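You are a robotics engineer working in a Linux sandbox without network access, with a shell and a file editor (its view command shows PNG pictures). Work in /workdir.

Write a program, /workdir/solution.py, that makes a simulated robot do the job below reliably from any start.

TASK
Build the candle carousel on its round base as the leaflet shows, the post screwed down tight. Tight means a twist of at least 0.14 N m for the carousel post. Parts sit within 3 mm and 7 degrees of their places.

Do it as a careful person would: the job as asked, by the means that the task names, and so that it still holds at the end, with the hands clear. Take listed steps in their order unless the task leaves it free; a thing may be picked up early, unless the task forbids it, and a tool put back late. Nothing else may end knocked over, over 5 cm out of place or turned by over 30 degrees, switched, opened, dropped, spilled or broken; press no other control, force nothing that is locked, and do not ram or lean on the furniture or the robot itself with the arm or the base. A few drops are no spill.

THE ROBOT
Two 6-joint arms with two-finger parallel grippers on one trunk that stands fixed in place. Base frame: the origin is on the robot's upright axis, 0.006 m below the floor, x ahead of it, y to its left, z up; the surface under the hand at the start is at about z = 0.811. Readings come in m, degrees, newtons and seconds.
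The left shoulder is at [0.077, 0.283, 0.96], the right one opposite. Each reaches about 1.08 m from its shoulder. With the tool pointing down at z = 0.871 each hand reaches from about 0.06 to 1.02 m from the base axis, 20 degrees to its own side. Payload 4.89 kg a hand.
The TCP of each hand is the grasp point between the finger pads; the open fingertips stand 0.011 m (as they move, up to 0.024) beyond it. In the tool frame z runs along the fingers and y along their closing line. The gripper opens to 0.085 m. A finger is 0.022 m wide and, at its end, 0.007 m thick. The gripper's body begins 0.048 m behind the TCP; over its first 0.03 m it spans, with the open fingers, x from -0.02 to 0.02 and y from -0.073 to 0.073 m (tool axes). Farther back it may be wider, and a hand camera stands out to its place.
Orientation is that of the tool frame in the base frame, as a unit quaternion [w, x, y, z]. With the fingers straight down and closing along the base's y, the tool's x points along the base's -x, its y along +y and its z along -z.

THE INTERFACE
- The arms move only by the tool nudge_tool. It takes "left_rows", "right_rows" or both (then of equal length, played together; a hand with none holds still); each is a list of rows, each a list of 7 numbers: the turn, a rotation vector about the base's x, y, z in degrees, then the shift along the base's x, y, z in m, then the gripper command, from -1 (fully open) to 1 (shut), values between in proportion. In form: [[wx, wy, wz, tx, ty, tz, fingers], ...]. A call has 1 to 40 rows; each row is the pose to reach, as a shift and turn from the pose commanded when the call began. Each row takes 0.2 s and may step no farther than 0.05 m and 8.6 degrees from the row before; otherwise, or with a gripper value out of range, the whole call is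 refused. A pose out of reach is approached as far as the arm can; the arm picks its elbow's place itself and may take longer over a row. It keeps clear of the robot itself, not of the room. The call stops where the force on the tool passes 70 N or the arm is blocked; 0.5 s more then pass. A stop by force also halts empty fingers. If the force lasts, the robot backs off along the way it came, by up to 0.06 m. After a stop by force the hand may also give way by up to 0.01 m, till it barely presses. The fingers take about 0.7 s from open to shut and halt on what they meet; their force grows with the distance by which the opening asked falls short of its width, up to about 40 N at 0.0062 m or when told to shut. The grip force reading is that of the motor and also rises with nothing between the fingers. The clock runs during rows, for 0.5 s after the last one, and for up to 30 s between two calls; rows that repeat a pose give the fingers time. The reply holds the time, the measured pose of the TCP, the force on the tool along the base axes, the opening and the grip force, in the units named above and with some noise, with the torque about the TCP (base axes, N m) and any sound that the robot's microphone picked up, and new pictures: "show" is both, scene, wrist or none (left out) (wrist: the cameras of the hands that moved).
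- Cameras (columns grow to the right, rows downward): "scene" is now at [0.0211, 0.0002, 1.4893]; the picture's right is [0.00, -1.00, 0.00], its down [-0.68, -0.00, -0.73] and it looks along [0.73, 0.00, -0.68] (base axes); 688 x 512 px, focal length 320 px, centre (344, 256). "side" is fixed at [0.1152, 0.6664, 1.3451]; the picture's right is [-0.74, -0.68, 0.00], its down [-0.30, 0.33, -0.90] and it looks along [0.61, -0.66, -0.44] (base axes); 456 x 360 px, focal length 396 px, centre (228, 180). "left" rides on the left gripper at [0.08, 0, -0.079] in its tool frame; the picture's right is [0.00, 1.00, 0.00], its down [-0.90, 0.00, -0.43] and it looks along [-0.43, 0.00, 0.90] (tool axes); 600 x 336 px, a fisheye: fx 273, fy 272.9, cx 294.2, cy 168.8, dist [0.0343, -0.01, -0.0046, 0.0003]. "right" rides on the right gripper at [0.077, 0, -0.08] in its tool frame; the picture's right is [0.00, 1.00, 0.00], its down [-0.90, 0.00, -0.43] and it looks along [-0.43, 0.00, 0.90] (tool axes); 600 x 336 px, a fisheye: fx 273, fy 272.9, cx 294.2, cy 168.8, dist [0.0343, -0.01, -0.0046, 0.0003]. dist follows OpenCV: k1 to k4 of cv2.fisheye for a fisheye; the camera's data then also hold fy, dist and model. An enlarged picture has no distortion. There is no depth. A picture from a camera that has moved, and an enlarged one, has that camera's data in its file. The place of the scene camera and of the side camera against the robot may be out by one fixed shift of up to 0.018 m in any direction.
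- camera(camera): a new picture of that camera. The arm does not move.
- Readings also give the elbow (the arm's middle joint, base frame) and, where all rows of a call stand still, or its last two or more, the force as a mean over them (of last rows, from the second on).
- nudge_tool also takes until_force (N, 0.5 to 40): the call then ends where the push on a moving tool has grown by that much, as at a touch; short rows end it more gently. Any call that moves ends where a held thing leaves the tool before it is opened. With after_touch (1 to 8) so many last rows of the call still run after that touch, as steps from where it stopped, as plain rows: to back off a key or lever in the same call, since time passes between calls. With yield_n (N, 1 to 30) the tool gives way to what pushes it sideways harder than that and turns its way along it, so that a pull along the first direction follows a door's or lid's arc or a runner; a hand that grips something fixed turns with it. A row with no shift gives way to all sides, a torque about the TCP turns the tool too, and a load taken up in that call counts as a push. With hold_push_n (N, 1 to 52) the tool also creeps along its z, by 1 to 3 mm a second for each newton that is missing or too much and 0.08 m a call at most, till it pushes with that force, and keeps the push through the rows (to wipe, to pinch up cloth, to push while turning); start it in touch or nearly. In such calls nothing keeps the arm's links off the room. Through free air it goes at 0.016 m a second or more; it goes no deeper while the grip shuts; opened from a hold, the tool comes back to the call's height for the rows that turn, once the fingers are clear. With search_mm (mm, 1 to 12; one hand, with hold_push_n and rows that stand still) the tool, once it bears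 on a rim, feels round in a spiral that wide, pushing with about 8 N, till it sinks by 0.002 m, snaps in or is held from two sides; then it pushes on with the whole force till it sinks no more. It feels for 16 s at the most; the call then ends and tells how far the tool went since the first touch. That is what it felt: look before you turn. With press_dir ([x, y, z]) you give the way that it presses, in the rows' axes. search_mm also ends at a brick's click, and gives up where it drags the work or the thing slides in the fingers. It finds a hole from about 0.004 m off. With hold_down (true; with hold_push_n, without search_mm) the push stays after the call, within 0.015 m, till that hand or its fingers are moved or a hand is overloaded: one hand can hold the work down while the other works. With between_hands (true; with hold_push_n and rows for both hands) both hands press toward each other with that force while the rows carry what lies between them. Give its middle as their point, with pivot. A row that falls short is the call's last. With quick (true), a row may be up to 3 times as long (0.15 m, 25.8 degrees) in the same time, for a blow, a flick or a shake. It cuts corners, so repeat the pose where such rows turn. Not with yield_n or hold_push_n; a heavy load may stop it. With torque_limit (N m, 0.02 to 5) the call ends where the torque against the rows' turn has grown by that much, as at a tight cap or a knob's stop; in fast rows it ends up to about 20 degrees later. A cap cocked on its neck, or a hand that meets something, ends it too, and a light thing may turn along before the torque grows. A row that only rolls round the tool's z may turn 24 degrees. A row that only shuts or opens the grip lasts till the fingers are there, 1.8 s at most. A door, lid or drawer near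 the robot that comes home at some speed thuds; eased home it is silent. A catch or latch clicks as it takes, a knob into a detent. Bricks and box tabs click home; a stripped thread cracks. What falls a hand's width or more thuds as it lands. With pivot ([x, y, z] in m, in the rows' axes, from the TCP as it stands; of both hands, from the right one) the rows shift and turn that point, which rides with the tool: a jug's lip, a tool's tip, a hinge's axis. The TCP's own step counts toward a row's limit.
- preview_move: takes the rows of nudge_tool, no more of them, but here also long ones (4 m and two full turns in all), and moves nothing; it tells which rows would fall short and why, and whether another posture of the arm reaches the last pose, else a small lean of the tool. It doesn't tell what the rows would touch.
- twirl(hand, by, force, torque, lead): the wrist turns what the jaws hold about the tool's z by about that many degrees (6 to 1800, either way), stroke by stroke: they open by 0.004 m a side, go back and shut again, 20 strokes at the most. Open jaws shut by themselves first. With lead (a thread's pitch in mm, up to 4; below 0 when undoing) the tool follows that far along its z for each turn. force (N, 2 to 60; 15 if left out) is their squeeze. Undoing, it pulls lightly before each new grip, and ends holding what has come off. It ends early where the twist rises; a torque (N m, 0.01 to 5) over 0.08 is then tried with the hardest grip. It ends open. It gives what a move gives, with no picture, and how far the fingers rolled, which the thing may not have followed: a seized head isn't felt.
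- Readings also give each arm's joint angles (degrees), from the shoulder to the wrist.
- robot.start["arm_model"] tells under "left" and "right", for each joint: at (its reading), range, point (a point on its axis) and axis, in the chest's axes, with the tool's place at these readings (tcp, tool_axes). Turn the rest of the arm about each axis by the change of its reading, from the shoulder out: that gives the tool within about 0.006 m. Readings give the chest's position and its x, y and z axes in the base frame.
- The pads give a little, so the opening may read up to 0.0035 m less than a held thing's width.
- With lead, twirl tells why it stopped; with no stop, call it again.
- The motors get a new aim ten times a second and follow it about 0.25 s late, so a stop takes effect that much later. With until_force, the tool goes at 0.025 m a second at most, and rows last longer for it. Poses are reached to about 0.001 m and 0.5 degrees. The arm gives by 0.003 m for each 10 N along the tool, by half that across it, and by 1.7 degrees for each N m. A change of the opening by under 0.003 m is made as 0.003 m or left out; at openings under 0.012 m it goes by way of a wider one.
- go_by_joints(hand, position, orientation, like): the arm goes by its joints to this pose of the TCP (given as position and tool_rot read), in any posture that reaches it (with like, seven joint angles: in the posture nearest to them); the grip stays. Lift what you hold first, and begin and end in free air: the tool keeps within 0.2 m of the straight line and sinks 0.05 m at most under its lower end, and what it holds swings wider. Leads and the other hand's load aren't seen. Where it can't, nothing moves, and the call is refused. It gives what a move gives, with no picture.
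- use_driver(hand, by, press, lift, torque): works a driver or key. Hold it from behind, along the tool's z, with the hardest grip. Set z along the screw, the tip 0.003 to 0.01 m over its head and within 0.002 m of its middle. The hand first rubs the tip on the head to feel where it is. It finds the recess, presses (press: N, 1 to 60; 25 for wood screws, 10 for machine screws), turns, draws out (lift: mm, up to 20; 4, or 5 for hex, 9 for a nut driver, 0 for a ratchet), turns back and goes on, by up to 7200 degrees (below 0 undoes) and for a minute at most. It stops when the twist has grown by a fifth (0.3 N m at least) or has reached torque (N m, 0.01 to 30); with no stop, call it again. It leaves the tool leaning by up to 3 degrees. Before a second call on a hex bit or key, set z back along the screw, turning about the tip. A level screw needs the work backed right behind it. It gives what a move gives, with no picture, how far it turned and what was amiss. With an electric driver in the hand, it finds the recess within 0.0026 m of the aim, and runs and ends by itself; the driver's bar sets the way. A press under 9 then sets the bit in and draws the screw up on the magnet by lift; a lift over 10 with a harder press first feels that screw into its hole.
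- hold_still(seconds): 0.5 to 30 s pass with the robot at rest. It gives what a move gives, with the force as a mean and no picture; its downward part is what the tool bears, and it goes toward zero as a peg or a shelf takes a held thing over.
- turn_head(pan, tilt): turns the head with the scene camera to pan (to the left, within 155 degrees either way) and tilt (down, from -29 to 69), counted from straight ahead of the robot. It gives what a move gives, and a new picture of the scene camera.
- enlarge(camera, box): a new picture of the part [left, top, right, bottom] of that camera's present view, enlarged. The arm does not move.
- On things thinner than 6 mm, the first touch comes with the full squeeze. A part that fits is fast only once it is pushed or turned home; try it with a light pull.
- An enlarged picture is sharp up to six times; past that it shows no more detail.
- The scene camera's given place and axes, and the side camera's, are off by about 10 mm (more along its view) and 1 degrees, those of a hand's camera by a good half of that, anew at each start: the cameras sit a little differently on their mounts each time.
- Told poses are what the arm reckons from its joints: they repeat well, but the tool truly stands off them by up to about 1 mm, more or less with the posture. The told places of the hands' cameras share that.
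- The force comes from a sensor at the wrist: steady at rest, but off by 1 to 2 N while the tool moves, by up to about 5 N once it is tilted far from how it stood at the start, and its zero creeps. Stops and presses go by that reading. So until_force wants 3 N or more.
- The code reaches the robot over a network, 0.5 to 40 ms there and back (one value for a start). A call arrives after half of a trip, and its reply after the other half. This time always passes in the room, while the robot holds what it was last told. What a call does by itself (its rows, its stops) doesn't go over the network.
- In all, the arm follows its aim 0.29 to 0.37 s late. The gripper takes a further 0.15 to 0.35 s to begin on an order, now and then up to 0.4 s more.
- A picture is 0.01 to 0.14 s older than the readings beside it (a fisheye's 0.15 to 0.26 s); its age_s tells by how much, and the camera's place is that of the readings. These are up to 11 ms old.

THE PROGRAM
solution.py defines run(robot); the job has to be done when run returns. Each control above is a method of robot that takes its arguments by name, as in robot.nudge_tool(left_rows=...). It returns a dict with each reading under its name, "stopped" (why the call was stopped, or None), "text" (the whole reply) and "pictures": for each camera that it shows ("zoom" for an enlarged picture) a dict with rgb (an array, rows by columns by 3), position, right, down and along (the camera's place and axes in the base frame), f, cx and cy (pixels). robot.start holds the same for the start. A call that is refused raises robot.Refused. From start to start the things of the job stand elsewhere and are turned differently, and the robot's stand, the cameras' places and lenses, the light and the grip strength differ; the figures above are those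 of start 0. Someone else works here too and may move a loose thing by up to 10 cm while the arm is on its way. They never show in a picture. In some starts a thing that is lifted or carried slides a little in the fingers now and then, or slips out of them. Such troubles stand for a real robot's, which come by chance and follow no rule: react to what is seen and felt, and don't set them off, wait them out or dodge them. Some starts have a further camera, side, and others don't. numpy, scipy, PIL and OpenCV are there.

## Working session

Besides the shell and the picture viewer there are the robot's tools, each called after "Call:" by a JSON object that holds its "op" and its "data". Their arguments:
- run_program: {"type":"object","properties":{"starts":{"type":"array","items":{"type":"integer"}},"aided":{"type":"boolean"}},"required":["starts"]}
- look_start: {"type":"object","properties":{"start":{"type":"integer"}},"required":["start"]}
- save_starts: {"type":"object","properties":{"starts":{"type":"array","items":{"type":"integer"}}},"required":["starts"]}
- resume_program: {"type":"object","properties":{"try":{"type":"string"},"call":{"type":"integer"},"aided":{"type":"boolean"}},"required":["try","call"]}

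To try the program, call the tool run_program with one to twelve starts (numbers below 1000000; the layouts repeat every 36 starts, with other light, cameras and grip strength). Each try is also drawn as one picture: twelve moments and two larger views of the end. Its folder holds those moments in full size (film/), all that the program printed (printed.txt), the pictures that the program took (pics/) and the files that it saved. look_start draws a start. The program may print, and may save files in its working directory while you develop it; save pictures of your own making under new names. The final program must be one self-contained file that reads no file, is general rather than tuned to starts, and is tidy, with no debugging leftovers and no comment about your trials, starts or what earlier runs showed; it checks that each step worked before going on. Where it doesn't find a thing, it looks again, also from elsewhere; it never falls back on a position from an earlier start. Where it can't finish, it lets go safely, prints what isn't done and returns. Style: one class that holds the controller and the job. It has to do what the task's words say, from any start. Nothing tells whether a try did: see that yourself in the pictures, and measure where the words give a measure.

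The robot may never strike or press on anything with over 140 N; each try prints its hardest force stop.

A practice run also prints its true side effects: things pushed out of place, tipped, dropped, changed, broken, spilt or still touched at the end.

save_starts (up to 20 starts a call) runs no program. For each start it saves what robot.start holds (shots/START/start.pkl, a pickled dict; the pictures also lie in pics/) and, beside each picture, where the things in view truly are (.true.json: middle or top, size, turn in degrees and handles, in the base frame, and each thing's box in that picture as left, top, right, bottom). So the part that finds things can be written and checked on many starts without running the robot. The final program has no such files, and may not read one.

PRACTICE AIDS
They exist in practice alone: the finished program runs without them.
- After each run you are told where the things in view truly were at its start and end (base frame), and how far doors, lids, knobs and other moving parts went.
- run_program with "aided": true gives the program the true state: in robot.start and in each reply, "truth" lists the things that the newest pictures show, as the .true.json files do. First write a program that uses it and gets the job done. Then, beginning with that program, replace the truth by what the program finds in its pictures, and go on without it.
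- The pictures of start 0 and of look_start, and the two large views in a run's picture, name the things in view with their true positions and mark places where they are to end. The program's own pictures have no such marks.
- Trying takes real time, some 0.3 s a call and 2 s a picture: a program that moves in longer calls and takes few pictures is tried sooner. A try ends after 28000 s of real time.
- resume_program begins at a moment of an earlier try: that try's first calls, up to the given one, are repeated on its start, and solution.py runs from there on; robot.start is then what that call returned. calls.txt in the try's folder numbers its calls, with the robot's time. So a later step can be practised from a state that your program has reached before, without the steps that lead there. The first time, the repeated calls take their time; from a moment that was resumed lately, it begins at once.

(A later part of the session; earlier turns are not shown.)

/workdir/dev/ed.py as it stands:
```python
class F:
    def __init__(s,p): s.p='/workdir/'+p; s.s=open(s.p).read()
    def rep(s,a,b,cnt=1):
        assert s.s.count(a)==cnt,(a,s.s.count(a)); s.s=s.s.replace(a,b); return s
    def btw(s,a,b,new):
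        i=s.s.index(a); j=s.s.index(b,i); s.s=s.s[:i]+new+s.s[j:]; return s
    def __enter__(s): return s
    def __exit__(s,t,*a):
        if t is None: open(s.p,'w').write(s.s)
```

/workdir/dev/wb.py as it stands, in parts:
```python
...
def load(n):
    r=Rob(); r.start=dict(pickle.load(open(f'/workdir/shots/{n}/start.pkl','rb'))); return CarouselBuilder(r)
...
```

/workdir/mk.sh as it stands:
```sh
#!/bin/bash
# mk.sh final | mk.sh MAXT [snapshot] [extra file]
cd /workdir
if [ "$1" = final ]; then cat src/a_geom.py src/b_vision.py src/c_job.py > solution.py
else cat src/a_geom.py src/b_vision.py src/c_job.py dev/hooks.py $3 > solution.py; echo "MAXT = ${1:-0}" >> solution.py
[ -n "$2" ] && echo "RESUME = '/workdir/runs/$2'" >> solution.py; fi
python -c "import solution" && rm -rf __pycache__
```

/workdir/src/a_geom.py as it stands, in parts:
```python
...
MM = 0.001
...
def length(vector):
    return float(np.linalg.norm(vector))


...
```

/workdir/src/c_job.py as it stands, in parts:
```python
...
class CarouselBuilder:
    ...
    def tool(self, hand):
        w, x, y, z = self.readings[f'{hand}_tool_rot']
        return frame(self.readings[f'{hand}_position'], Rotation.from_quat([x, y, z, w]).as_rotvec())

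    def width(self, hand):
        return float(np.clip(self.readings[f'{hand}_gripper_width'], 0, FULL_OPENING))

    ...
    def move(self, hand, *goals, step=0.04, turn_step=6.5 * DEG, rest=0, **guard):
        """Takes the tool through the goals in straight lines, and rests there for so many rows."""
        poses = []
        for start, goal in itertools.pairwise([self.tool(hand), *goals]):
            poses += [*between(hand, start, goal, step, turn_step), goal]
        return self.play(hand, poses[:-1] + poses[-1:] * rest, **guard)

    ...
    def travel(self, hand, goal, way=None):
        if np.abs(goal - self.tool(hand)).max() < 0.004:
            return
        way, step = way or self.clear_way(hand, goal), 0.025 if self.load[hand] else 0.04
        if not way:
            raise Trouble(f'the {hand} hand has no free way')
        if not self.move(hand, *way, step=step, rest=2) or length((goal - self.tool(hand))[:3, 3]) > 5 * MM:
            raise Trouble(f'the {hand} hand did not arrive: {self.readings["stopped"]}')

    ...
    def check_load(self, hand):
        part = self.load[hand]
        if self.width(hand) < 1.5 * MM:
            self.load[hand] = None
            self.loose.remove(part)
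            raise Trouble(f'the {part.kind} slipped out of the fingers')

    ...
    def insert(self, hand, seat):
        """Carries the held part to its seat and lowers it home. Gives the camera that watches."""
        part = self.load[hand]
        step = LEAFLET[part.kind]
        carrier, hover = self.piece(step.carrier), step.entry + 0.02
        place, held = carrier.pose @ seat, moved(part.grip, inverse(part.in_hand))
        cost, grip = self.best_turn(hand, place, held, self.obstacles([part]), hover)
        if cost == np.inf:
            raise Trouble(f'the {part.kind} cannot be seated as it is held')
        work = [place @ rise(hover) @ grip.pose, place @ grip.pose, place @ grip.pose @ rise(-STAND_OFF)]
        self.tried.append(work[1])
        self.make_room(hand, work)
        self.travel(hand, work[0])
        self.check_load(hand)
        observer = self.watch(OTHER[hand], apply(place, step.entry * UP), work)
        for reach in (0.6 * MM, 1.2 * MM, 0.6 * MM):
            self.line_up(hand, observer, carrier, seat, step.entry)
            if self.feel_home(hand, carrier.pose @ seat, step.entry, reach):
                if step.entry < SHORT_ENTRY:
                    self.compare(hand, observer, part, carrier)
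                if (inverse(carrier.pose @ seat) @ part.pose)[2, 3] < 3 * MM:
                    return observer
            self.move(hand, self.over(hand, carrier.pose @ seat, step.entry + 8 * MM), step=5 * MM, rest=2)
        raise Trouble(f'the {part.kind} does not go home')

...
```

Call:
{"op": "run_program", "data": {"starts": [111,1027,1010,1033,1036,1034,104,121,122,1002]}}

```text
start 111: the program ran to its end; ended at 1122 s after 327 calls; force stops 0; side effects: none; picture: runs/038_start111/film.png
truly, at the start (base frame, m): carousel base middle [0.523, 0.036, 0.82], turned -68.0 degrees; carousel platform middle [0.527, -0.485, 0.809], turned 0.0 degrees; toy fir tree middle [0.746, 0.004, 0.828], turned 129.0 degrees; toy fir tree middle [0.599, 0.183, 0.811], turned -149.0 degrees; toy fir tree middle [0.738, 0.252, 0.828], turned 162.0 degrees; carousel sleeve middle [0.803, 0.0, 0.853], turned -97.0 degrees; carousel fan wheel middle [0.532, -0.233, 0.818], turned 158.0 degrees; short red candle middle [0.827, 0.199, 0.842], turned -97.0 degrees; short red candle middle [0.821, 0.149, 0.842], turned -97.0 degrees; short red candle middle [0.815, 0.1, 0.842], turned -97.0 degrees; short red candle middle [0.809, 0.05, 0.842], turned -97.0 degrees; carousel post middle [0.789, 0.289, 0.89], turned -78.0 degrees; candle carousel leaflet middle [0.755, -0.274, 0.931], turned -93.0 degrees; slow waltzes record middle [0.592, 0.325, 0.799], turned -12.0 degrees; harbor songs record middle [0.583, 0.095, 0.799], turned 26.0 degrees; tonearm needle middle [0.565, 0.502, 0.903], slid to 0.0001 (shut 0.0, open 0.012)
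truly, at the end (base frame, m): carousel base middle [0.523, 0.036, 0.82], turned -68.0 degrees; carousel platform middle [0.527, -0.485, 0.809], turned 0.0 degrees; toy fir tree middle [0.746, 0.004, 0.828], turned 129.0 degrees; toy fir tree middle [0.599, 0.183, 0.811], turned -148.0 degrees; toy fir tree middle [0.738, 0.252, 0.828], turned 162.0 degrees; carousel sleeve middle [0.803, 0.0, 0.853], turned -97.0 degrees; carousel fan wheel middle [0.532, -0.233, 0.818], turned 158.0 degrees; short red candle middle [0.827, 0.199, 0.842], turned -97.0 degrees; short red candle middle [0.821, 0.149, 0.842], turned -97.0 degrees; short red candle middle [0.815, 0.1, 0.842], turned -97.0 degrees; short red candle middle [0.809, 0.05, 0.842], turned -97.0 degrees; carousel post middle [0.112, -0.136, 0.055], turned -38.0 degrees; tonearm needle middle [0.565, 0.502, 0.903], slid to 0.0001 (shut 0.0, open 0.012); record player volume knob middle [0.495, 0.523, 0.834], turned to 0.0 degrees (shut 0.0, open 200.0); record player speed switch middle [0.502, 0.603, 0.83], turned to -0.0 degrees (shut 0.0, open 50.0); tonearm middle [0.709, 0.495, 0.909], turned to 0.0 degrees (shut 0.0, open 39.0)
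truly, parts that move: tonearm needle slides from 0 (shut) to 12 (open) mm: 0.1 at the start, 0.1 to 0.1 on the way, 0.1 at the end; record player volume knob turns from 0 (shut) to 200 (open) degrees: 0 at the start, 0 to 0 on the way, 0 at the end; record player speed switch turns from 0 (shut) to 50 (open) degrees: -0 at the start, -0 to -0 on the way, -0 at the end; tonearm turns from 0 (shut) to 39 (open) degrees: 0 at the start, 0 to 0 on the way, 0 at the end; sideboard top right drawer slides from 0 (shut) to 290 (open) mm: 0 at the start, 0 to 0 on the way, 0 at the end; sideboard top left drawer slides from 0 (shut) to 290 (open) mm: 0 at the start, 0 to 0 on the way, 0 at the end
Trouble: the post slipped out of the fingers.
Trouble: there is no post that a hand can take.
Trouble: there is no post that a hand can take.
Trouble: there is no post that a hand can take.
Trouble: there is no post that a hand can take.
Trouble: there is no post that a hand can take.
Trouble: there is no post that a hand can take.
Not done: fit post 1 of 1; screw the post down; tighten the post; fit platform 1 of 1; fit tree 1 of 3; fit tree 2 of 3; fit tree 3 of 3; fit sleeve 1 of 1; fit candle 1 of 4; fit candle 2 of 4; fit candle 3 of 4; fit candle 4 of 4; fit fan wheel 1 of 1; check the carousel
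1 built; troubles 7

start 1027: the program ran to its end; ended at 999 s after 548 calls; force stops 0; side effects: none; picture: runs/038_start1027/film.png
truly, at the start (base frame, m): carousel base middle [0.577, 0.143, 0.835], turned -117.0 degrees; carousel platform middle [0.56, -0.301, 0.824], turned 29.0 degrees; toy fir tree middle [0.729, 0.222, 0.844], turned 116.0 degrees; toy fir tree middle [0.792, 0.336, 0.843], turned 100.0 degrees; toy fir tree middle [0.658, 0.335, 0.824], turned 22.0 degrees; carousel sleeve middle [0.872, 0.129, 0.868], turned -92.0 degrees; carousel fan wheel middle [0.58, -0.119, 0.833], turned -91.0 degrees; short red candle middle [0.881, 0.329, 0.857], turned -92.0 degrees; short red candle middle [0.878, 0.279, 0.857], turned -92.0 degrees; short red candle middle [0.876, 0.229, 0.857], turned -92.0 degrees; short red candle middle [0.874, 0.179, 0.857], turned -92.0 degrees; carousel post middle [0.813, 0.423, 0.905], turned -63.0 degrees; candle carousel leaflet middle [0.79, -0.186, 0.945], turned -93.0 degrees; harbor songs record middle [0.634, 0.233, 0.814], turned 28.0 degrees; slow waltzes record middle [0.61, 0.467, 0.814], turned 4.0 degrees; tonearm needle middle [0.624, 0.652, 0.917], slid to 0.0001 (shut 0.0, open 0.012)
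truly, at the end (base frame, m): carousel base middle [0.578, 0.144, 0.835], turned -130.0 degrees; carousel platform middle [0.578, 0.143, 0.879], turned 91.0 degrees; toy fir tree middle [0.609, 0.143, 0.905], turned -22.0 degrees; toy fir tree middle [0.562, 0.169, 0.904], turned 65.0 degrees; toy fir tree middle [0.563, 0.115, 0.904], turned 166.0 degrees; carousel sleeve middle [0.578, 0.143, 0.939], turned -61.0 degrees; carousel fan wheel middle [0.577, 0.14, 1.027], turned -74.0 degrees; short red candle middle [0.645, 0.149, 0.877], turned 150.0 degrees; short red candle middle [0.583, 0.077, 0.875], turned -6.0 degrees; short red candle middle [0.572, 0.21, 0.877], turned -128.0 degrees; short red candle middle [0.51, 0.138, 0.875], turned -106.0 degrees; carousel post middle [0.577, 0.142, 0.931], turned -91.0 degrees; tonearm needle middle [0.624, 0.652, 0.917], slid to 0.0001 (shut 0.0, open 0.012); handset middle [0.687, -0.452, 0.878], turned -94.0 degrees; desk phone zero key middle [0.646, -0.548, 0.851], slid to -0.0 (shut 0.0, open 0.002); slow waltzes record middle [0.61, 0.467, 0.814], turned 4.0 degrees
truly, parts that move: tonearm needle slides from 0 (shut) to 12 (open) mm: 0.1 at the start, 0.1 to 0.1 on the way, 0.1 at the end; record player volume knob turns from 0 (shut) to 200 (open) degrees: 0 at the start, 0 to 0 on the way, 0 at the end; desk phone zero key slides from 0 (shut) to 2 (open) mm: -0 at the start, -0 to -0 on the way, -0 at the end; sideboard top right drawer slides from 0 (shut) to 290 (open) mm: 0 at the start, 0 to 0 on the way, 0 at the end; sideboard top left drawer slides from 0 (shut) to 290 (open) mm: 0 at the start, 0 to 0 on the way, 0 at the end; tonearm turns from 0 (shut) to 39 (open) degrees: 0 at the start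, 0 to 0 on the way, 0 at the end
The carousel is built.
12 built; troubles 0

start 1010: the program ran to its end; ended at 1003 s after 571 calls; force stops 0; side effects: none; picture: runs/038_start1010/film.png
truly, at the start (base frame, m): carousel base middle [0.549, 0.291, 0.825], turned -120.0 degrees; carousel platform middle [0.607, -0.124, 0.813], turned 70.0 degrees; toy fir tree middle [0.751, 0.392, 0.832], turned 63.0 degrees; toy fir tree middle [0.744, 0.473, 0.832], turned -71.0 degrees; toy fir tree middle [0.652, 0.544, 0.834], turned 147.0 degrees; carousel sleeve middle [0.821, 0.273, 0.857], turned -92.0 degrees; carousel fan wheel middle [0.553, 0.057, 0.822], turned 151.0 degrees; short red candle middle [0.828, 0.473, 0.846], turned -92.0 degrees; short red candle middle [0.826, 0.423, 0.846], turned -92.0 degrees; short red candle middle [0.824, 0.373, 0.846], turned -92.0 degrees; short red candle middle [0.823, 0.323, 0.846], turned -92.0 degrees; carousel post middle [0.774, 0.533, 0.895], turned -101.0 degrees; tonearm needle middle [0.534, 0.741, 0.907], slid to 0.0001 (shut 0.0, open 0.012); record player volume knob middle [0.462, 0.754, 0.838], turned to 0.0 degrees (shut 0.0, open 200.0); slow waltzes record middle [0.596, 0.57, 0.803], turned -4.0 degrees; harbor songs record middle [0.588, 0.351, 0.803], turned 33.0 degrees
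truly, at the end (base frame, m): carousel base middle [0.548, 0.294, 0.825], turned -123.0 degrees; carousel platform middle [0.547, 0.294, 0.869], turned 84.0 degrees; toy fir tree middle [0.535, 0.323, 0.894], turned 36.0 degrees; toy fir tree middle [0.529, 0.27, 0.894], turned -46.0 degrees; toy fir tree middle [0.579, 0.291, 0.894], turned -172.0 degrees; carousel sleeve middle [0.548, 0.294, 0.929], turned -44.0 degrees; carousel fan wheel middle [0.547, 0.294, 1.017], turned 175.0 degrees; short red candle middle [0.481, 0.28, 0.866], turned -106.0 degrees; short red candle middle [0.533, 0.359, 0.866], turned 176.0 degrees; short red candle middle [0.561, 0.228, 0.866], turned -47.0 degrees; short red candle middle [0.613, 0.307, 0.866], turned 124.0 degrees; carousel post middle [0.548, 0.294, 0.921], turned -138.0 degrees; tonearm needle middle [0.534, 0.741, 0.907], slid to 0.0001 (shut 0.0, open 0.012)
truly, parts that move: tonearm needle slides from 0 (shut) to 12 (open) mm: 0.1 at the start, 0.1 to 0.1 on the way, 0.1 at the end; record player volume knob turns from 0 (shut) to 200 (open) degrees: 0 at the start, 0 to 0 on the way, 0 at the end; sideboard top left drawer slides from 0 (shut) to 290 (open) mm: 0 at the start, 0 to 0 on the way, 0 at the end; sideboard top right drawer slides from 0 (shut) to 290 (open) mm: 0 at the start, 0 to 0 on the way, 0 at the end; tonearm turns from 0 (shut) to 39 (open) degrees: 0 at the start, 0 to 0 on the way, 0 at the end; desk phone zero key slides from 0 (shut) to 2 (open) mm: -0 at the start, -0 to -0 on the way, -0 at the end; sideboard middle right drawer slides from 0 (shut) to 290 (open) mm: 0 at the start, 0 to 0 on the way, 0 at the end
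The carousel is built.
12 built; troubles 0

start 1033: the program ran to its end; ended at 854 s after 484 calls; force stops 0; side effects: none; picture: runs/038_start1033/film.png
truly, at the start (base frame, m): carousel base middle [0.7, 0.072, 0.834], turned -86.0 degrees; carousel platform middle [0.742, -0.291, 0.824], turned 5.0 degrees; toy fir tree middle [0.786, 0.307, 0.843], turned 86.0 degrees; toy fir tree middle [0.63, 0.212, 0.843], turned -168.0 degrees; toy fir tree middle [0.853, 0.186, 0.843], turned 97.0 degrees; carousel sleeve middle [0.94, 0.217, 0.868], turned -74.0 degrees; carousel fan wheel middle [0.721, -0.115, 0.833], turned -76.0 degrees; short red candle middle [0.886, 0.409, 0.857], turned -74.0 degrees; short red candle middle [0.899, 0.361, 0.857], turned -74.0 degrees; short red candle middle [0.913, 0.313, 0.857], turned -74.0 degrees; short red candle middle [0.927, 0.265, 0.857], turned -74.0 degrees; carousel post middle [0.842, 0.482, 0.906], turned -85.0 degrees; harbor songs record middle [0.686, 0.292, 0.814], turned 39.0 degrees; slow waltzes record middle [0.656, 0.489, 0.814], turned 9.0 degrees; tonearm needle middle [0.596, 0.675, 0.918], slid to 0.0001 (shut 0.0, open 0.012)
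truly, at the end (base frame, m): carousel base middle [0.697, 0.073, 0.834], turned -90.0 degrees; carousel platform middle [0.697, 0.073, 0.878], turned 32.0 degrees; toy fir tree middle [0.666, 0.072, 0.903], turned 71.0 degrees; toy fir tree middle [0.713, 0.046, 0.903], turned -106.0 degrees; toy fir tree middle [0.712, 0.1, 0.903], turned 10.0 degrees; carousel sleeve middle [0.696, 0.074, 0.938], turned -86.0 degrees; carousel fan wheel middle [0.697, 0.074, 1.026], turned -72.0 degrees; short red candle middle [0.744, 0.121, 0.875], turned 166.0 degrees; short red candle middle [0.649, 0.026, 0.875], turned -65.0 degrees; short red candle middle [0.649, 0.121, 0.875], turned -98.0 degrees; short red candle middle [0.744, 0.025, 0.875], turned 31.0 degrees; carousel post middle [0.697, 0.073, 0.93], turned -118.0 degrees; tonearm needle middle [0.596, 0.675, 0.918], slid to 0.0001 (shut 0.0, open 0.012); record player volume knob middle [0.523, 0.681, 0.849], turned to 0.0 degrees (shut 0.0, open 200.0)
truly, parts that move: tonearm needle slides from 0 (shut) to 12 (open) mm: 0.1 at the start, 0.1 to 0.1 on the way, 0.1 at the end; record player volume knob turns from 0 (shut) to 200 (open) degrees: 0 at the start, 0 to 0 on the way, 0 at the end; sideboard top right drawer slides from 0 (shut) to 290 (open) mm: 0 at the start, 0 to 0 on the way, 0 at the end; tonearm turns from 0 (shut) to 39 (open) degrees: 0 at the start, 0 to 0 on the way, 0 at the end; desk phone zero key slides from 0 (shut) to 2 (open) mm: -0 at the start, -0 to -0 on the way, -0 at the end; desk phone nine key slides from 0 (shut) to 2 (open) mm: -0 at the start, -0 to -0 on the way, -0 at the end; sideboard top left drawer slides from 0 (shut) to 290 (open) mm: 0 at the start, 0 to 0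 on the way, 0 at the end
The carousel is built.
12 built; troubles 0

start 1036: the program ran to its end; ended at 891 s after 497 calls; force stops 0; side effects: none; picture: runs/038_start1036/film.png
truly, at the start (base frame, m): carousel base middle [0.672, 0.044, 0.831], turned -179.0 degrees; carousel platform middle [0.593, -0.409, 0.821], turned 58.0 degrees; toy fir tree middle [0.775, 0.391, 0.842], turned -100.0 degrees; toy fir tree middle [0.651, 0.162, 0.842], turned 1.0 degrees; toy fir tree middle [0.779, 0.286, 0.84], turned 175.0 degrees; carousel sleeve middle [0.869, 0.108, 0.865], turned -96.0 degrees; carousel fan wheel middle [0.667, -0.176, 0.83], turned 1.0 degrees; short red candle middle [0.89, 0.307, 0.854], turned -96.0 degrees; short red candle middle [0.885, 0.257, 0.854], turned -96.0 degrees; short red candle middle [0.88, 0.207, 0.854], turned -96.0 degrees; short red candle middle [0.875, 0.158, 0.854], turned -96.0 degrees; carousel post middle [0.892, 0.419, 0.903], turned -68.0 degrees; harbor songs record middle [0.687, 0.216, 0.811], turned 31.0 degrees; slow waltzes record middle [0.708, 0.452, 0.811], turned -6.0 degrees; tonearm needle middle [0.668, 0.626, 0.915], slid to 0.0001 (shut 0.0, open 0.012); candle carousel leaflet middle [0.906, -0.16, 0.943], turned -89.0 degrees
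truly, at the end (base frame, m): carousel base middle [0.671, 0.047, 0.831], turned 175.0 degrees; carousel platform middle [0.671, 0.047, 0.876], turned 177.0 degrees; toy fir tree middle [0.644, 0.033, 0.901], turned -60.0 degrees; toy fir tree middle [0.698, 0.03, 0.901], turned 151.0 degrees; toy fir tree middle [0.673, 0.078, 0.901], turned 112.0 degrees; carousel sleeve middle [0.671, 0.048, 0.936], turned -102.0 degrees; carousel fan wheel middle [0.671, 0.048, 1.024], turned 22.0 degrees; short red candle middle [0.628, 0.099, 0.872], turned -113.0 degrees; short red candle middle [0.619, 0.005, 0.872], turned -103.0 degrees; short red candle middle [0.723, 0.09, 0.872], turned 139.0 degrees; short red candle middle [0.713, -0.004, 0.872], turned -36.0 degrees; carousel post middle [0.671, 0.047, 0.927], turned -108.0 degrees; tonearm needle middle [0.668, 0.626, 0.915], slid to 0.0001 (shut 0.0, open 0.012); record player volume knob middle [0.596, 0.643, 0.846], turned to 0.0 degrees (shut 0.0, open 200.0)
truly, parts that move: tonearm needle slides from 0 (shut) to 12 (open) mm: 0.1 at the start, 0.1 to 0.1 on the way, 0.1 at the end; record player volume knob turns from 0 (shut) to 200 (open) degrees: 0 at the start, 0 to 0 on the way, 0 at the end; sideboard top right drawer slides from 0 (shut) to 290 (open) mm: 0 at the start, 0 to 0 on the way, 0 at the end; tonearm turns from 0 (shut) to 39 (open) degrees: 0 at the start, 0 to 0 on the way, 0 at the end; desk phone zero key slides from 0 (shut) to 2 (open) mm: -0 at the start, -0 to -0 on the way, -0 at the end; desk phone nine key slides from 0 (shut) to 2 (open) mm: -0 at the start, -0 to -0 on the way, -0 at the end; sideboard top left drawer slides from 0 (shut) to 290 (open) mm: 0 at the start,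 0 to 0 on the way, 0 at the end
The carousel is built.
12 built; troubles 0

start 1034: the program ran to its end; ended at 997 s after 581 calls; force stops 0; side effects: none; picture: runs/038_start1034/film.png
truly, at the start (base frame, m): carousel base middle [0.566, 0.048, 0.834], turned 26.0 degrees; carousel platform middle [0.526, -0.473, 0.822], turned -22.0 degrees; toy fir tree middle [0.604, -0.191, 0.841], turned 16.0 degrees; toy fir tree middle [0.825, 0.18, 0.841], turned -95.0 degrees; toy fir tree middle [0.798, 0.039, 0.841], turned -178.0 degrees; carousel sleeve middle [0.861, -0.014, 0.866], turned -95.0 degrees; carousel fan wheel middle [0.552, -0.298, 0.831], turned -99.0 degrees; short red candle middle [0.878, 0.186, 0.855], turned -95.0 degrees; short red candle middle [0.874, 0.136, 0.855], turned -95.0 degrees; short red candle middle [0.87, 0.086, 0.855], turned -95.0 degrees; short red candle middle [0.865, 0.036, 0.855], turned -95.0 degrees; carousel post middle [0.78, 0.262, 0.904], turned -111.0 degrees; tonearm needle middle [0.649, 0.491, 0.916], slid to 0.0001 (shut 0.0, open 0.012); slow waltzes record middle [0.656, 0.296, 0.812], turned -7.0 degrees; tonearm middle [0.792, 0.472, 0.923], turned to 0.0 degrees (shut 0.0, open 39.0); record player volume knob middle [0.581, 0.517, 0.847], turned to 0.0 degrees (shut 0.0, open 200.0)
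truly, at the end (base frame, m): carousel base middle [0.563, 0.052, 0.834], turned 11.0 degrees; carousel platform middle [0.563, 0.052, 0.878], turned 52.0 degrees; toy fir tree middle [0.535, 0.04, 0.903], turned 47.0 degrees; toy fir tree middle [0.567, 0.082, 0.903], turned -155.0 degrees; toy fir tree middle [0.587, 0.033, 0.903], turned -82.0 degrees; carousel sleeve middle [0.562, 0.051, 0.938], turned -50.0 degrees; carousel fan wheel middle [0.563, 0.051, 1.026], turned -49.0 degrees; short red candle middle [0.526, -0.004, 0.875], turned -45.0 degrees; short red candle middle [0.6, 0.108, 0.876], turned -148.0 degrees; short red candle middle [0.507, 0.089, 0.875], turned -66.0 degrees; short red candle middle [0.619, 0.014, 0.875], turned 54.0 degrees; carousel post middle [0.563, 0.051, 0.93], turned -145.0 degrees; tonearm needle middle [0.649, 0.491, 0.916], slid to 0.0001 (shut 0.0, open 0.012); record player volume knob middle [0.581, 0.517, 0.847], turned to 0.0 degrees (shut 0.0, open 200.0); record player speed switch middle [0.594, 0.595, 0.844], turned to -0.0 degrees (shut 0.0, open 50.0); handset middle [0.64, -0.615, 0.877], turned -97.0 degrees
truly, parts that move: tonearm needle slides from 0 (shut) to 12 (open) mm: 0.1 at the start, 0.1 to 0.1 on the way, 0.1 at the end; tonearm turns from 0 (shut) to 39 (open) degrees: 0 at the start, 0 to 0 on the way, 0 at the end; record player volume knob turns from 0 (shut) to 200 (open) degrees: 0 at the start, 0 to 0 on the way, 0 at the end; record player speed switch turns from 0 (shut) to 50 (open) degrees: -0 at the start, -0 to -0 on the way, -0 at the end; sideboard top right drawer slides from 0 (shut) to 290 (open) mm: 0 at the start, 0 to 0 on the way, 0 at the end; sideboard top left drawer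 slides from 0 (shut) to 290 (open) mm: 0 at the start, 0 to 0 on the way, 0 at the end; desk phone zero key slides from 0 (shut) to 2 (open) mm: -0 at the start, -0 to -0 on the way, -0 at the end; desk phone nine key slides from 0 (shut) to 2 (open) mm: -0 at the start, -0 to -0 on the way, -0 at the end
Trouble: the fan wheel is not where it was.
The carousel is built.
12 built; troubles 1

start 104: the program ran to its end; ended at 997 s after 540 calls; force stops 0; side effects: none; picture: runs/038_start104/film.png
truly, at the start (base frame, m): carousel base middle [0.535, 0.251, 0.831], turned -90.0 degrees; carousel platform middle [0.521, -0.315, 0.819], turned 0.0 degrees; toy fir tree middle [0.75, 0.177, 0.838], turned 24.0 degrees; toy fir tree middle [0.665, 0.34, 0.838], turned -171.0 degrees; toy fir tree middle [0.602, 0.497, 0.84], turned -76.0 degrees; carousel sleeve middle [0.796, 0.271, 0.863], turned -83.0 degrees; carousel fan wheel middle [0.493, -0.025, 0.828], turned 112.0 degrees; short red candle middle [0.771, 0.469, 0.852], turned -83.0 degrees; short red candle middle [0.777, 0.419, 0.852], turned -83.0 degrees; short red candle middle [0.784, 0.37, 0.852], turned -83.0 degrees; short red candle middle [0.79, 0.32, 0.852], turned -83.0 degrees; carousel post middle [0.677, 0.475, 0.901], turned -96.0 degrees; tonearm needle middle [0.515, 0.699, 0.913], slid to 0.0001 (shut 0.0, open 0.012); candle carousel leaflet middle [0.752, -0.084, 0.941], turned -94.0 degrees; tonearm middle [0.659, 0.703, 0.92], turned to 0.0 degrees (shut 0.0, open 39.0); record player volume knob middle [0.443, 0.714, 0.844], turned to 0.0 degrees (shut 0.0, open 200.0)
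truly, at the end (base frame, m): carousel base middle [0.535, 0.253, 0.831], turned -96.0 degrees; carousel platform middle [0.535, 0.253, 0.875], turned 96.0 degrees; toy fir tree middle [0.565, 0.256, 0.9], turned -36.0 degrees; toy fir tree middle [0.522, 0.224, 0.9], turned -127.0 degrees; toy fir tree middle [0.516, 0.278, 0.9], turned -139.0 degrees; carousel sleeve middle [0.535, 0.253, 0.935], turned -34.0 degrees; carousel fan wheel middle [0.535, 0.253, 1.023], turned 170.0 degrees; short red candle middle [0.577, 0.2, 0.872], turned 22.0 degrees; short red candle middle [0.586, 0.295, 0.872], turned -154.0 degrees; short red candle middle [0.482, 0.211, 0.872], turned -87.0 degrees; short red candle middle [0.492, 0.306, 0.872], turned -114.0 degrees; carousel post middle [0.535, 0.253, 0.927], turned -125.0 degrees; tonearm needle middle [0.515, 0.699, 0.913], slid to 0.0001 (shut 0.0, open 0.012); slow waltzes record middle [0.552, 0.508, 0.809], turned 2.0 degrees; handset middle [0.68, -0.394, 0.874], turned -88.0 degrees; desk phone zero key middle [0.648, -0.495, 0.846], slid to -0.0 (shut 0.0, open 0.002)
truly, parts that move: tonearm needle slides from 0 (shut) to 12 (open) mm: 0.1 at the start, 0.1 to 0.1 on the way, 0.1 at the end; tonearm turns from 0 (shut) to 39 (open) degrees: 0 at the start, 0 to 0 on the way, 0 at the end; record player volume knob turns from 0 (shut) to 200 (open) degrees: 0 at the start, 0 to 0 on the way, 0 at the end; desk phone zero key slides from 0 (shut) to 2 (open) mm: -0 at the start, -0 to -0 on the way, -0 at the end; sideboard top right drawer slides from 0 (shut) to 290 (open) mm: 0 at the start, 0 to 0 on the way, 0 at the end; sideboard top left drawer slides from 0 (shut) to 290 (open) mm: 0 at the start, 0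 to 0 on the way, 0 at the end; desk phone nine key slides from 0 (shut) to 2 (open) mm: -0 at the start, -0 to -0 on the way, -0 at the end; sideboard middle right drawer slides from 0 (shut) to 290 (open) mm: 0 at the start, 0 to 0 on the way, 0 at the end
Trouble: the fan wheel slipped out of the fingers.
The carousel is built.
12 built; troubles 1

start 121: the program ran to its end; ended at 1045 s after 598 calls; force stops 0; side effects: none; picture: runs/038_start121/film.png
truly, at the start (base frame, m): carousel base middle [0.549, 0.157, 0.816], turned -86.0 degrees; carousel platform middle [0.567, -0.21, 0.806], turned -110.0 degrees; toy fir tree middle [0.534, 0.258, 0.814], turned -10.0 degrees; toy fir tree middle [0.605, 0.564, 0.826], turned -123.0 degrees; toy fir tree middle [0.576, 0.359, 0.827], turned -166.0 degrees; carousel sleeve middle [0.791, 0.275, 0.85], turned -75.0 degrees; carousel fan wheel middle [0.577, -0.039, 0.815], turned 101.0 degrees; short red candle middle [0.739, 0.468, 0.839], turned -75.0 degrees; short red candle middle [0.752, 0.419, 0.839], turned -75.0 degrees; short red candle middle [0.765, 0.371, 0.839], turned -75.0 degrees; short red candle middle [0.778, 0.323, 0.839], turned -75.0 degrees; carousel post middle [0.762, 0.551, 0.888], turned -100.0 degrees; candle carousel leaflet middle [0.805, -0.03, 0.928], turned -84.0 degrees; slow waltzes record middle [0.512, 0.597, 0.796], turned 10.0 degrees; harbor songs record middle [0.559, 0.375, 0.796], turned 35.0 degrees; tonearm needle middle [0.493, 0.76, 0.9], slid to 0.0001 (shut 0.0, open 0.012)
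truly, at the end (base frame, m): carousel base middle [0.549, 0.158, 0.816], turned -96.0 degrees; carousel platform middle [0.549, 0.159, 0.86], turned -37.0 degrees; toy fir tree middle [0.537, 0.187, 0.885], turned -11.0 degrees; toy fir tree middle [0.53, 0.133, 0.885], turned -57.0 degrees; toy fir tree middle [0.58, 0.155, 0.885], turned 176.0 degrees; carousel sleeve middle [0.548, 0.159, 0.92], turned -89.0 degrees; carousel fan wheel middle [0.549, 0.159, 1.008], turned 118.0 degrees; short red candle middle [0.59, 0.106, 0.857], turned 43.0 degrees; short red candle middle [0.601, 0.201, 0.857], turned -174.0 degrees; short red candle middle [0.496, 0.116, 0.857], turned -52.0 degrees; short red candle middle [0.507, 0.211, 0.857], turned -95.0 degrees; carousel post middle [0.549, 0.158, 0.912], turned -144.0 degrees; harbor songs record middle [0.559, 0.375, 0.796], turned 35.0 degrees; tonearm needle middle [0.493, 0.76, 0.9], slid to 0.0001 (shut 0.0, open 0.012); slow waltzes record middle [0.512, 0.597, 0.796], turned 10.0 degrees
truly, parts that move: tonearm needle slides from 0 (shut) to 12 (open) mm: 0.1 at the start, 0.1 to 0.1 on the way, 0.1 at the end; sideboard top right drawer slides from 0 (shut) to 290 (open) mm: 0 at the start, 0 to 0 on the way, 0 at the end; tonearm turns from 0 (shut) to 39 (open) degrees: 0 at the start, 0 to 0 on the way, 0 at the end; desk phone zero key slides from 0 (shut) to 2 (open) mm: -0 at the start, -0 to -0 on the way, -0 at the end; desk phone nine key slides from 0 (shut) to 2 (open) mm: -0 at the start, -0 to -0 on the way, -0 at the end; sideboard top left drawer slides from 0 (shut) to 290 (open) mm: 0 at the start, 0 to 0 on the way, 0 at the end
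Trouble: the tree has been moved.
Trouble: the tree cannot be seated as it is held.
The carousel is built.
12 built; troubles 2

start 122: the program ran to its end; ended at 959 s after 561 calls; force stops 0; side effects: none; picture: runs/038_start122/film.png
truly, at the start (base frame, m): carousel base middle [0.603, 0.006, 0.833], turned -78.0 degrees; carousel platform middle [0.636, -0.336, 0.824], turned 112.0 degrees; toy fir tree middle [0.77, 0.154, 0.824], turned 94.0 degrees; toy fir tree middle [0.634, 0.27, 0.845], turned -37.0 degrees; toy fir tree middle [0.667, 0.237, 0.844], turned 129.0 degrees; carousel sleeve middle [0.83, 0.139, 0.868], turned -85.0 degrees; carousel fan wheel middle [0.619, -0.187, 0.833], turned -85.0 degrees; short red candle middle [0.814, 0.339, 0.857], turned -85.0 degrees; short red candle middle [0.818, 0.289, 0.857], turned -85.0 degrees; short red candle middle [0.822, 0.239, 0.857], turned -85.0 degrees; short red candle middle [0.826, 0.189, 0.857], turned -85.0 degrees; carousel post middle [0.725, 0.418, 0.905], turned -79.0 degrees; slow waltzes record middle [0.59, 0.428, 0.814], turned 7.0 degrees; tonearm needle middle [0.537, 0.615, 0.917], slid to 0.0001 (shut 0.0, open 0.012); harbor songs record middle [0.657, 0.238, 0.814], turned 46.0 degrees; tonearm middle [0.68, 0.631, 0.924], turned to 0.0 degrees (shut 0.0, open 39.0)
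truly, at the end (base frame, m): carousel base middle [0.602, 0.006, 0.833], turned -90.0 degrees; carousel platform middle [0.602, 0.006, 0.878], turned 179.0 degrees; toy fir tree middle [0.602, 0.037, 0.903], turned -116.0 degrees; toy fir tree middle [0.628, -0.01, 0.903], turned 88.0 degrees; toy fir tree middle [0.574, -0.009, 0.903], turned 143.0 degrees; carousel sleeve middle [0.602, 0.006, 0.938], turned -97.0 degrees; carousel fan wheel middle [0.602, 0.006, 1.026], turned -73.0 degrees; short red candle middle [0.649, -0.041, 0.875], turned 41.0 degrees; short red candle middle [0.65, 0.053, 0.875], turned 177.0 degrees; short red candle middle [0.554, -0.041, 0.875], turned -34.0 degrees; short red candle middle [0.554, 0.054, 0.875], turned -104.0 degrees; carousel post middle [0.602, 0.006, 0.929], turned -132.0 degrees; tonearm needle middle [0.537, 0.615, 0.917], slid to 0.0001 (shut 0.0, open 0.012); record player volume knob middle [0.464, 0.624, 0.849], turned to 0.0 degrees (shut 0.0, open 200.0); slow waltzes record middle [0.59, 0.428, 0.814], turned 7.0 degrees; tonearm middle [0.68, 0.631, 0.924], turned to 0.0 degrees (shut 0.0, open 39.0)
truly, parts that move: tonearm needle slides from 0 (shut) to 12 (open) mm: 0.1 at the start, 0.1 to 0.1 on the way, 0.1 at the end; tonearm turns from 0 (shut) to 39 (open) degrees: 0 at the start, 0 to 0 on the way, 0 at the end; record player volume knob turns from 0 (shut) to 200 (open) degrees: 0 at the start, 0 to 0 on the way, 0 at the end; sideboard top right drawer slides from 0 (shut) to 290 (open) mm: 0 at the start, 0 to 0 on the way, 0 at the end; desk phone zero key slides from 0 (shut) to 2 (open) mm: -0 at the start, -0 to -0 on the way, -0 at the end; sideboard top left drawer slides from 0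 (shut) to 290 (open) mm: 0 at the start, 0 to 0 on the way, 0 at the end
Trouble: the tree cannot be seated as it is held.
The carousel is built.
12 built; troubles 1

start 1002: the program ran to its end; ended at 888 s after 516 calls; force stops 0; side effects: none; picture: runs/038_start1002/film.png
truly, at the start (base frame, m): carousel base middle [0.673, 0.164, 0.831], turned -86.0 degrees; carousel platform middle [0.729, -0.2, 0.821], turned -77.0 degrees; toy fir tree middle [0.758, 0.448, 0.84], turned 101.0 degrees; toy fir tree middle [0.664, 0.344, 0.842], turned 142.0 degrees; toy fir tree middle [0.755, 0.341, 0.84], turned 146.0 degrees; carousel sleeve middle [0.921, 0.296, 0.865], turned -70.0 degrees; carousel fan wheel middle [0.724, -0.042, 0.83], turned 2.0 degrees; short red candle middle [0.854, 0.484, 0.854], turned -70.0 degrees; short red candle middle [0.871, 0.437, 0.854], turned -70.0 degrees; short red candle middle [0.887, 0.39, 0.854], turned -70.0 degrees; short red candle middle [0.904, 0.343, 0.854], turned -70.0 degrees; carousel post middle [0.78, 0.582, 0.903], turned -115.0 degrees; slow waltzes record middle [0.607, 0.589, 0.811], turned 13.0 degrees; harbor songs record middle [0.651, 0.394, 0.811], turned 43.0 degrees; tonearm needle middle [0.536, 0.771, 0.915], slid to 0.0001 (shut 0.0, open 0.012); tonearm middle [0.676, 0.8, 0.922], turned to 0.0 degrees (shut 0.0, open 39.0)
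truly, at the end (base frame, m): carousel base middle [0.672, 0.169, 0.831], turned -104.0 degrees; carousel platform middle [0.671, 0.168, 0.875], turned -82.0 degrees; toy fir tree middle [0.641, 0.164, 0.9], turned 88.0 degrees; toy fir tree middle [0.69, 0.144, 0.9], turned -127.0 degrees; toy fir tree middle [0.683, 0.197, 0.9], turned 62.0 degrees; carousel sleeve middle [0.671, 0.169, 0.935], turned -45.0 degrees; carousel fan wheel middle [0.672, 0.168, 1.023], turned 21.0 degrees; short red candle middle [0.706, 0.111, 0.872], turned 26.0 degrees; short red candle middle [0.729, 0.204, 0.872], turned 180.0 degrees; short red candle middle [0.614, 0.134, 0.872], turned -41.0 degrees; short red candle middle [0.636, 0.226, 0.872], turned -101.0 degrees; carousel post middle [0.672, 0.169, 0.927], turned -175.0 degrees; tonearm needle middle [0.536, 0.771, 0.915], slid to 0.0001 (shut 0.0, open 0.012)
truly, parts that move: tonearm needle slides from 0 (shut) to 12 (open) mm: 0.1 at the start, 0.1 to 0.1 on the way, 0.1 at the end; tonearm turns from 0 (shut) to 39 (open) degrees: 0 at the start, 0 to 0 on the way, 0 at the end; sideboard top right drawer slides from 0 (shut) to 290 (open) mm: 0 at the start, 0 to 0 on the way, 0 at the end; desk phone zero key slides from 0 (shut) to 2 (open) mm: -0 at the start, -0 to -0 on the way, -0 at the end; desk phone nine key slides from 0 (shut) to 2 (open) mm: -0 at the start, -0 to -0 on the way, -0 at the end; sideboard top left drawer slides from 0 (shut) to 290 (open) mm: 0 at the start, 0 to 0 on the way, 0 at the end
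The carousel is built.
12 built; troubles 0
```

```bash
cd /workdir; grep -h "STEP 14" runs/038*/log.txt | tr -s ' '; grep -v "fit o" runs/038_start111/log.txt | cut -c1-230 | tr -s ' ' | sed -n '/STEP 1 /,$p' | head -12; grep -h STEP runs/038_start111/log.txt | tail -1; for d in runs/0[1-3]*; do grep -B3 "held thing left" $d/log.txt 2>/dev/null| grep -E "clasp|held thing" | sed "s|^|$d |" | cut -c1-110 | tr -s ' '; done | grep -v -E "02[4-9]_|03[0-2]_"
```

```text
 877.6 c512 STEP 14 check the carousel 207M 198M 138M
 970.8 c563 STEP 14 check the carousel 209M 198M 139M
 965.3 c540 STEP 14 check the carousel 212M 196M 136M
 843.6 c480 STEP 14 check the carousel 209M 187M 128M
 987.0 c577 STEP 14 check the carousel 208M 193M 134M
 880.5 c493 STEP 14 check the carousel 207M 186M 127M
 986.7 c536 STEP 14 check the carousel 210M 201M 141M
1034.8 c594 STEP 14 check the carousel 207M 195M 136M
 949.5 c557 STEP 14 check the carousel 207M 203M 143M
 72.4 c61 STEP 1 fit post 1 of 1 204M 193M 133M
 72.4 c61 PLAN post left cost 0.75 take [786. 288. 977.] lean 20@176 cam@175 cpu 0.2
 90.2 c62 route left [ 759. 290. 1052.] lean 20@176 cam@175 legs 1 room 38 cpu 0.1
 101.3 c68 clasp left w 6.0 of 6.0 23.5 [0.5, 0.1, 1.2]
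 103.2 c69 route left [ 520. 38. 1032.] lean 20@151 cam@150 legs 3 room 21 cpu 0.1
 108.4 c70 ! nudge_tool stopped in row 24 (left hand): the held thing left the tool; the commanded pose is now the measured one []
 108.4 c70 route left [ 519. 36. 1032.] lean 20@-179 cam@-180 legs 1 room 21 cpu 0.0
 110.5 c71 ! nudge_tool None ['heard: thud, thud, thud']
 110.5 c71 TROUBLE Trouble: the post slipped out of the fingers.
 114.7 c74 STOCK ['post']
 114.7 c74 route left [ 400. 450. 1200.] lean 0@-90 cam@180 legs 1 room 38 cpu 0.1
 153.7 c84 route left [ 656. 121. 1178.] lean 10@-0 cam@180 legs 1 room 38 cpu 0.1
1085.4 c324 STEP 1 fit post 1 of 1 209M 197M 137M
runs/020_start50 518.5 c273 clasp left w 25.9 of 26.8 28.5 [-1.0, 1.0, 0.4]
runs/020_start50 519.9 c274 ! nudge_tool stopped in row 5 (left hand): the held thing left the tool; the c
runs/021_start61 351.2 c189 clasp right w 17.6 of 18.0 39.9 [0.2, -0.1, -0.6]
runs/021_start61 355.3 c191 ! nudge_tool stopped in row 8 (right hand): the held thing left the tool; the 
runs/033_start74 952.7 c464 clasp left w 17.8 of 17.8 40.6 [0.4, -0.4, 0.1]
runs/033_start74 954.9 c465 ! nudge_tool stopped in row 6 (left hand): the held thing left the tool; the c
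runs/033_start86 338.9 c161 clasp right w 16.8 of 18.0 32.0 [-1.2, 0.0, 0.9]
runs/033_start86 341.0 c162 ! nudge_tool stopped in row 6 (right hand): the held thing left the tool; the 
runs/038_start104 899.2 c491 clasp left w 17.6 of 17.8 21.5 [0.8, -0.8, -0.1]
runs/038_start104 902.9 c493 ! nudge_tool stopped in row 4 (left hand): the held thing left the tool; the 
runs/038_start111 101.3 c68 clasp left w 6.0 of 6.0 23.5 [0.5, 0.1, 1.2]
runs/038_start111 108.4 c70 ! nudge_tool stopped in row 24 (left hand): the held thing left the tool; the 
```

View /workdir/runs/038_start111/film.png

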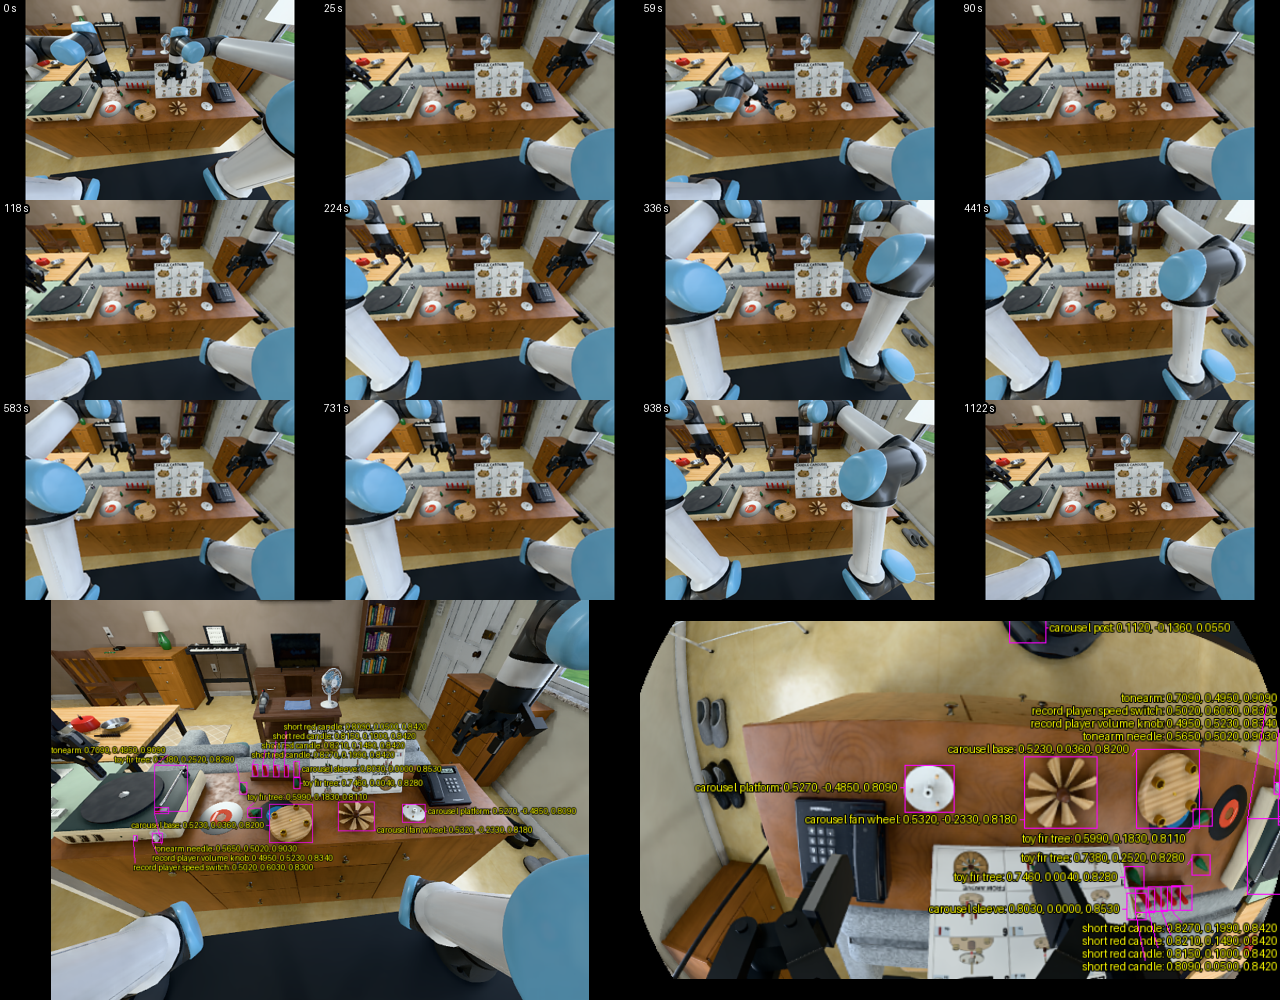

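```bash
cd /workdir && for r in 121 1034; do grep -B6 -A12 -m1 TROUBLE runs/038_start$r/log.txt | grep -E "PLAN|TROUBLE|fit o.*(tree|fan)" | cut -c1-125 | tr -s ' '; done; python - <<'E'
exec(open('dev/ed.py').read())
with F('src/c_job.py') as f:
    f.rep("""        if not self.move(hand, *way, step=step, rest=2) or length((goal - self.tool(hand))[:3, 3]) > 5 * MM:
""","""        unhindered = self.move(hand, *way, step=step, rest=2)
        self.check_load(hand)
        if not unhindered or length((goal - self.tool(hand))[:3, 3]) > 5 * MM:
""")
    f.rep("""        if self.width(hand) < 1.5 * MM:
            self.load[hand] = None""","""        if part and self.width(hand) < 1.5 * MM:
            self.load[hand] = None""")
    f.rep("""        self.travel(hand, work[0])
        self.check_load(hand)
""","""        self.travel(hand, work[0])
""")
E
cat dev/st.py | head -40
```

```text
 400.9 c189 fit o085 tree [548.1 290.7 803.6] t[-23. -59.8] y-107 share 0.21 col 0.84
 400.9 c189 fit o086 tree [558.4 297. 787.2] t[-30.1 -43.8] y-111 share 0.24 col 0.89
 400.9 c189 fit o087 tree [546.9 281.6 812.2] t[-36.9 -50.7] y72 share 0.89 col 0.87
 400.9 c189 fit o088 tree [551.3 296.1 805.3] t[-25.5 -64.5] y-105 share 0.20 col 0.79
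 400.9 c189 fit o089 tree [547.1 281.9 811.9] t[-37. -50.5] y39 share 0.90 col 0.87
 400.9 c189 TROUBLE Trouble: the tree has been moved.
 405.7 c195 fit o091 tree [536.4 187.3 854.3] t[-0.1 -0.7] y114 share 0.11 col 0.35
 405.7 c196 fit o092 tree [530.9 133.3 854.6] t[ 0.1 -0.1] y114 share 0.07 col 0.54
 405.7 c197 fit o093 tree [581.3 154.5 855.6] t[-0.3 0.4] y114 share 0.09 col 0.10
 405.7 c198 fit o094 tree [577. 358.8 795. ] t[-0.5 -0.5] y-0 share 0.80 col 0.95 det 0.47
 405.7 c199 fit o095 tree [603.9 564.6 794.7] t[ 2.2 -2. ] y0 share 0.38 col 0.95 det 0.44
 405.7 c199 fit o096 tree [606.6 568.2 790.6] t[ 4.7 -3.1] y-0 share 0.80 col 0.95 det 0.44
 405.7 c200 fit o097 tree [519.5 257.1 795.7] t[-0.1 0.5] y-0 share 0.26 col 0.93 det 0.25
 405.7 c200 fit o098 tree [526.4 259.8 798.7] t[-16.6 -3.8] y-1 share 0.31 col 0.94 det 0.25
 405.7 c201 fit o099 tree [518.9 255.5 793.6] t[0.1 0.2] y-0 share 0.23 col 0.94 det 0.17
 874.5 c532 PLAN fan wheel right cost 0.27 take [ 552. -298. 858.] lean 0@-3 cam@177 cpu 0.3
 888.4 c538 fit o180 fan wheel [ 544.2 -299.8 810.8] t[ 0.4 -0.5] y40 share 0.04 col 0.38
 888.4 c538 fit o181 fan wheel [ 573.5 -320.6 792.1] t[-17. 8.1] y19 share 0.10 col 0.27
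 888.4 c538 fit o182 fan wheel [ 551.4 -295.3 809.8] t[-2.2 -0.8] y41 share 0.04 col 0.25
 888.4 c538 TROUBLE Trouble: the fan wheel is not where it was.
 921.2 c544 fit o184 fan wheel [ 564.9 50.4 1006.5] t[-1.8 2. ] y0 share 0.09 col 0.37
 921.2 c545 fit o185 fan wheel [ 512.9 -355.3 810.7] t[0.2 0. ] y35 share 0.84 col 0.76 det 0.62
 921.2 c545 PLAN fan wheel right cost 0.25 take [ 513. -355. 858.] lean 0@1 cam@166 cpu 0.1
 939.5 c547 fit o186 fan wheel [ 513.3 -355.8 810.5] t[0.2 0.1] y35 share 0.86 col 0.85
import sys,re,glob,collections,numpy as np
# per kind: shares of the last part fit and last carrier fit before each COMPARE, slacks, bearing heights
S=collections.defaultdict(list); C=collections.defaultdict(list); K=[]; B=collections.defaultdict(list); Z=collections.defaultdict(list); wide=collections.Counter()
for pat in sys.argv[1:]:
  for d in sorted(glob.glob('/workdir/runs/'+pat)):
    fits=[]; low=False
    for l in open(d+'/log.txt'):
        m=re.search(r'fit o(\d+) (.+?) \[.*share ([\d.]+) col ([\d.]+)',l)
        if m:
            fits.append((m[2],float(m[3])*min(1,0.4+float(m[4])),d[-9:]+':'+m[1],'slack' in l))
            k=re.search(r'slack \[(.*)\]',l)
            if k: K.append(np.linalg.norm([float(x) for x in k[1].split()]))
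        m=re.search(r'LOWER (.+?) bears at ([-\d.]+)',l)
        if m: B[m[1]].append(float(m[2])); low=True
        m=re.search(r'COMPARE (.+?) (held|FREE) off \[(.*?)\]',l)
        if m:
            i=max(j for j,f in enumerate(fits) if f[0]!=m[1]); st='FREE' if m[2]=='FREE' else 'low' if low else 'held'
            S[m[1],st].append(max(f[1:3] for f in fits[i+1:])); C[m[1],st].append(fits[i][1:3]); wide[m[1],st]+=len(fits)-i-2
            if st!='held': Z[m[1],st].append([float(x) for x in m[3].split()])
            low=False
for k in sorted(S):
    z=np.array(Z[k]) if Z[k] else None
    print(k,len(S[k]),'part med %.2f min %.2f %s'%(np.median([s[0] for s in S[k]]),*min(S[k])),'| carrier min %.2f %s'%min(C[k]),'wide',wide[k], '' if z is None else 'xy %.1f z %.1f..%.1f'%(np.hypot(z[:,0],z[:,1]).max(),z[:,2].min(),z[:,2].max()))
print('slack pct',np.percentile(K,[50,90,99,100]).round(1))
for k in B: print(k,sorted(B[k]))
```

```bash
cd /workdir && ./mk.sh 30
```

```text
(no output)
```

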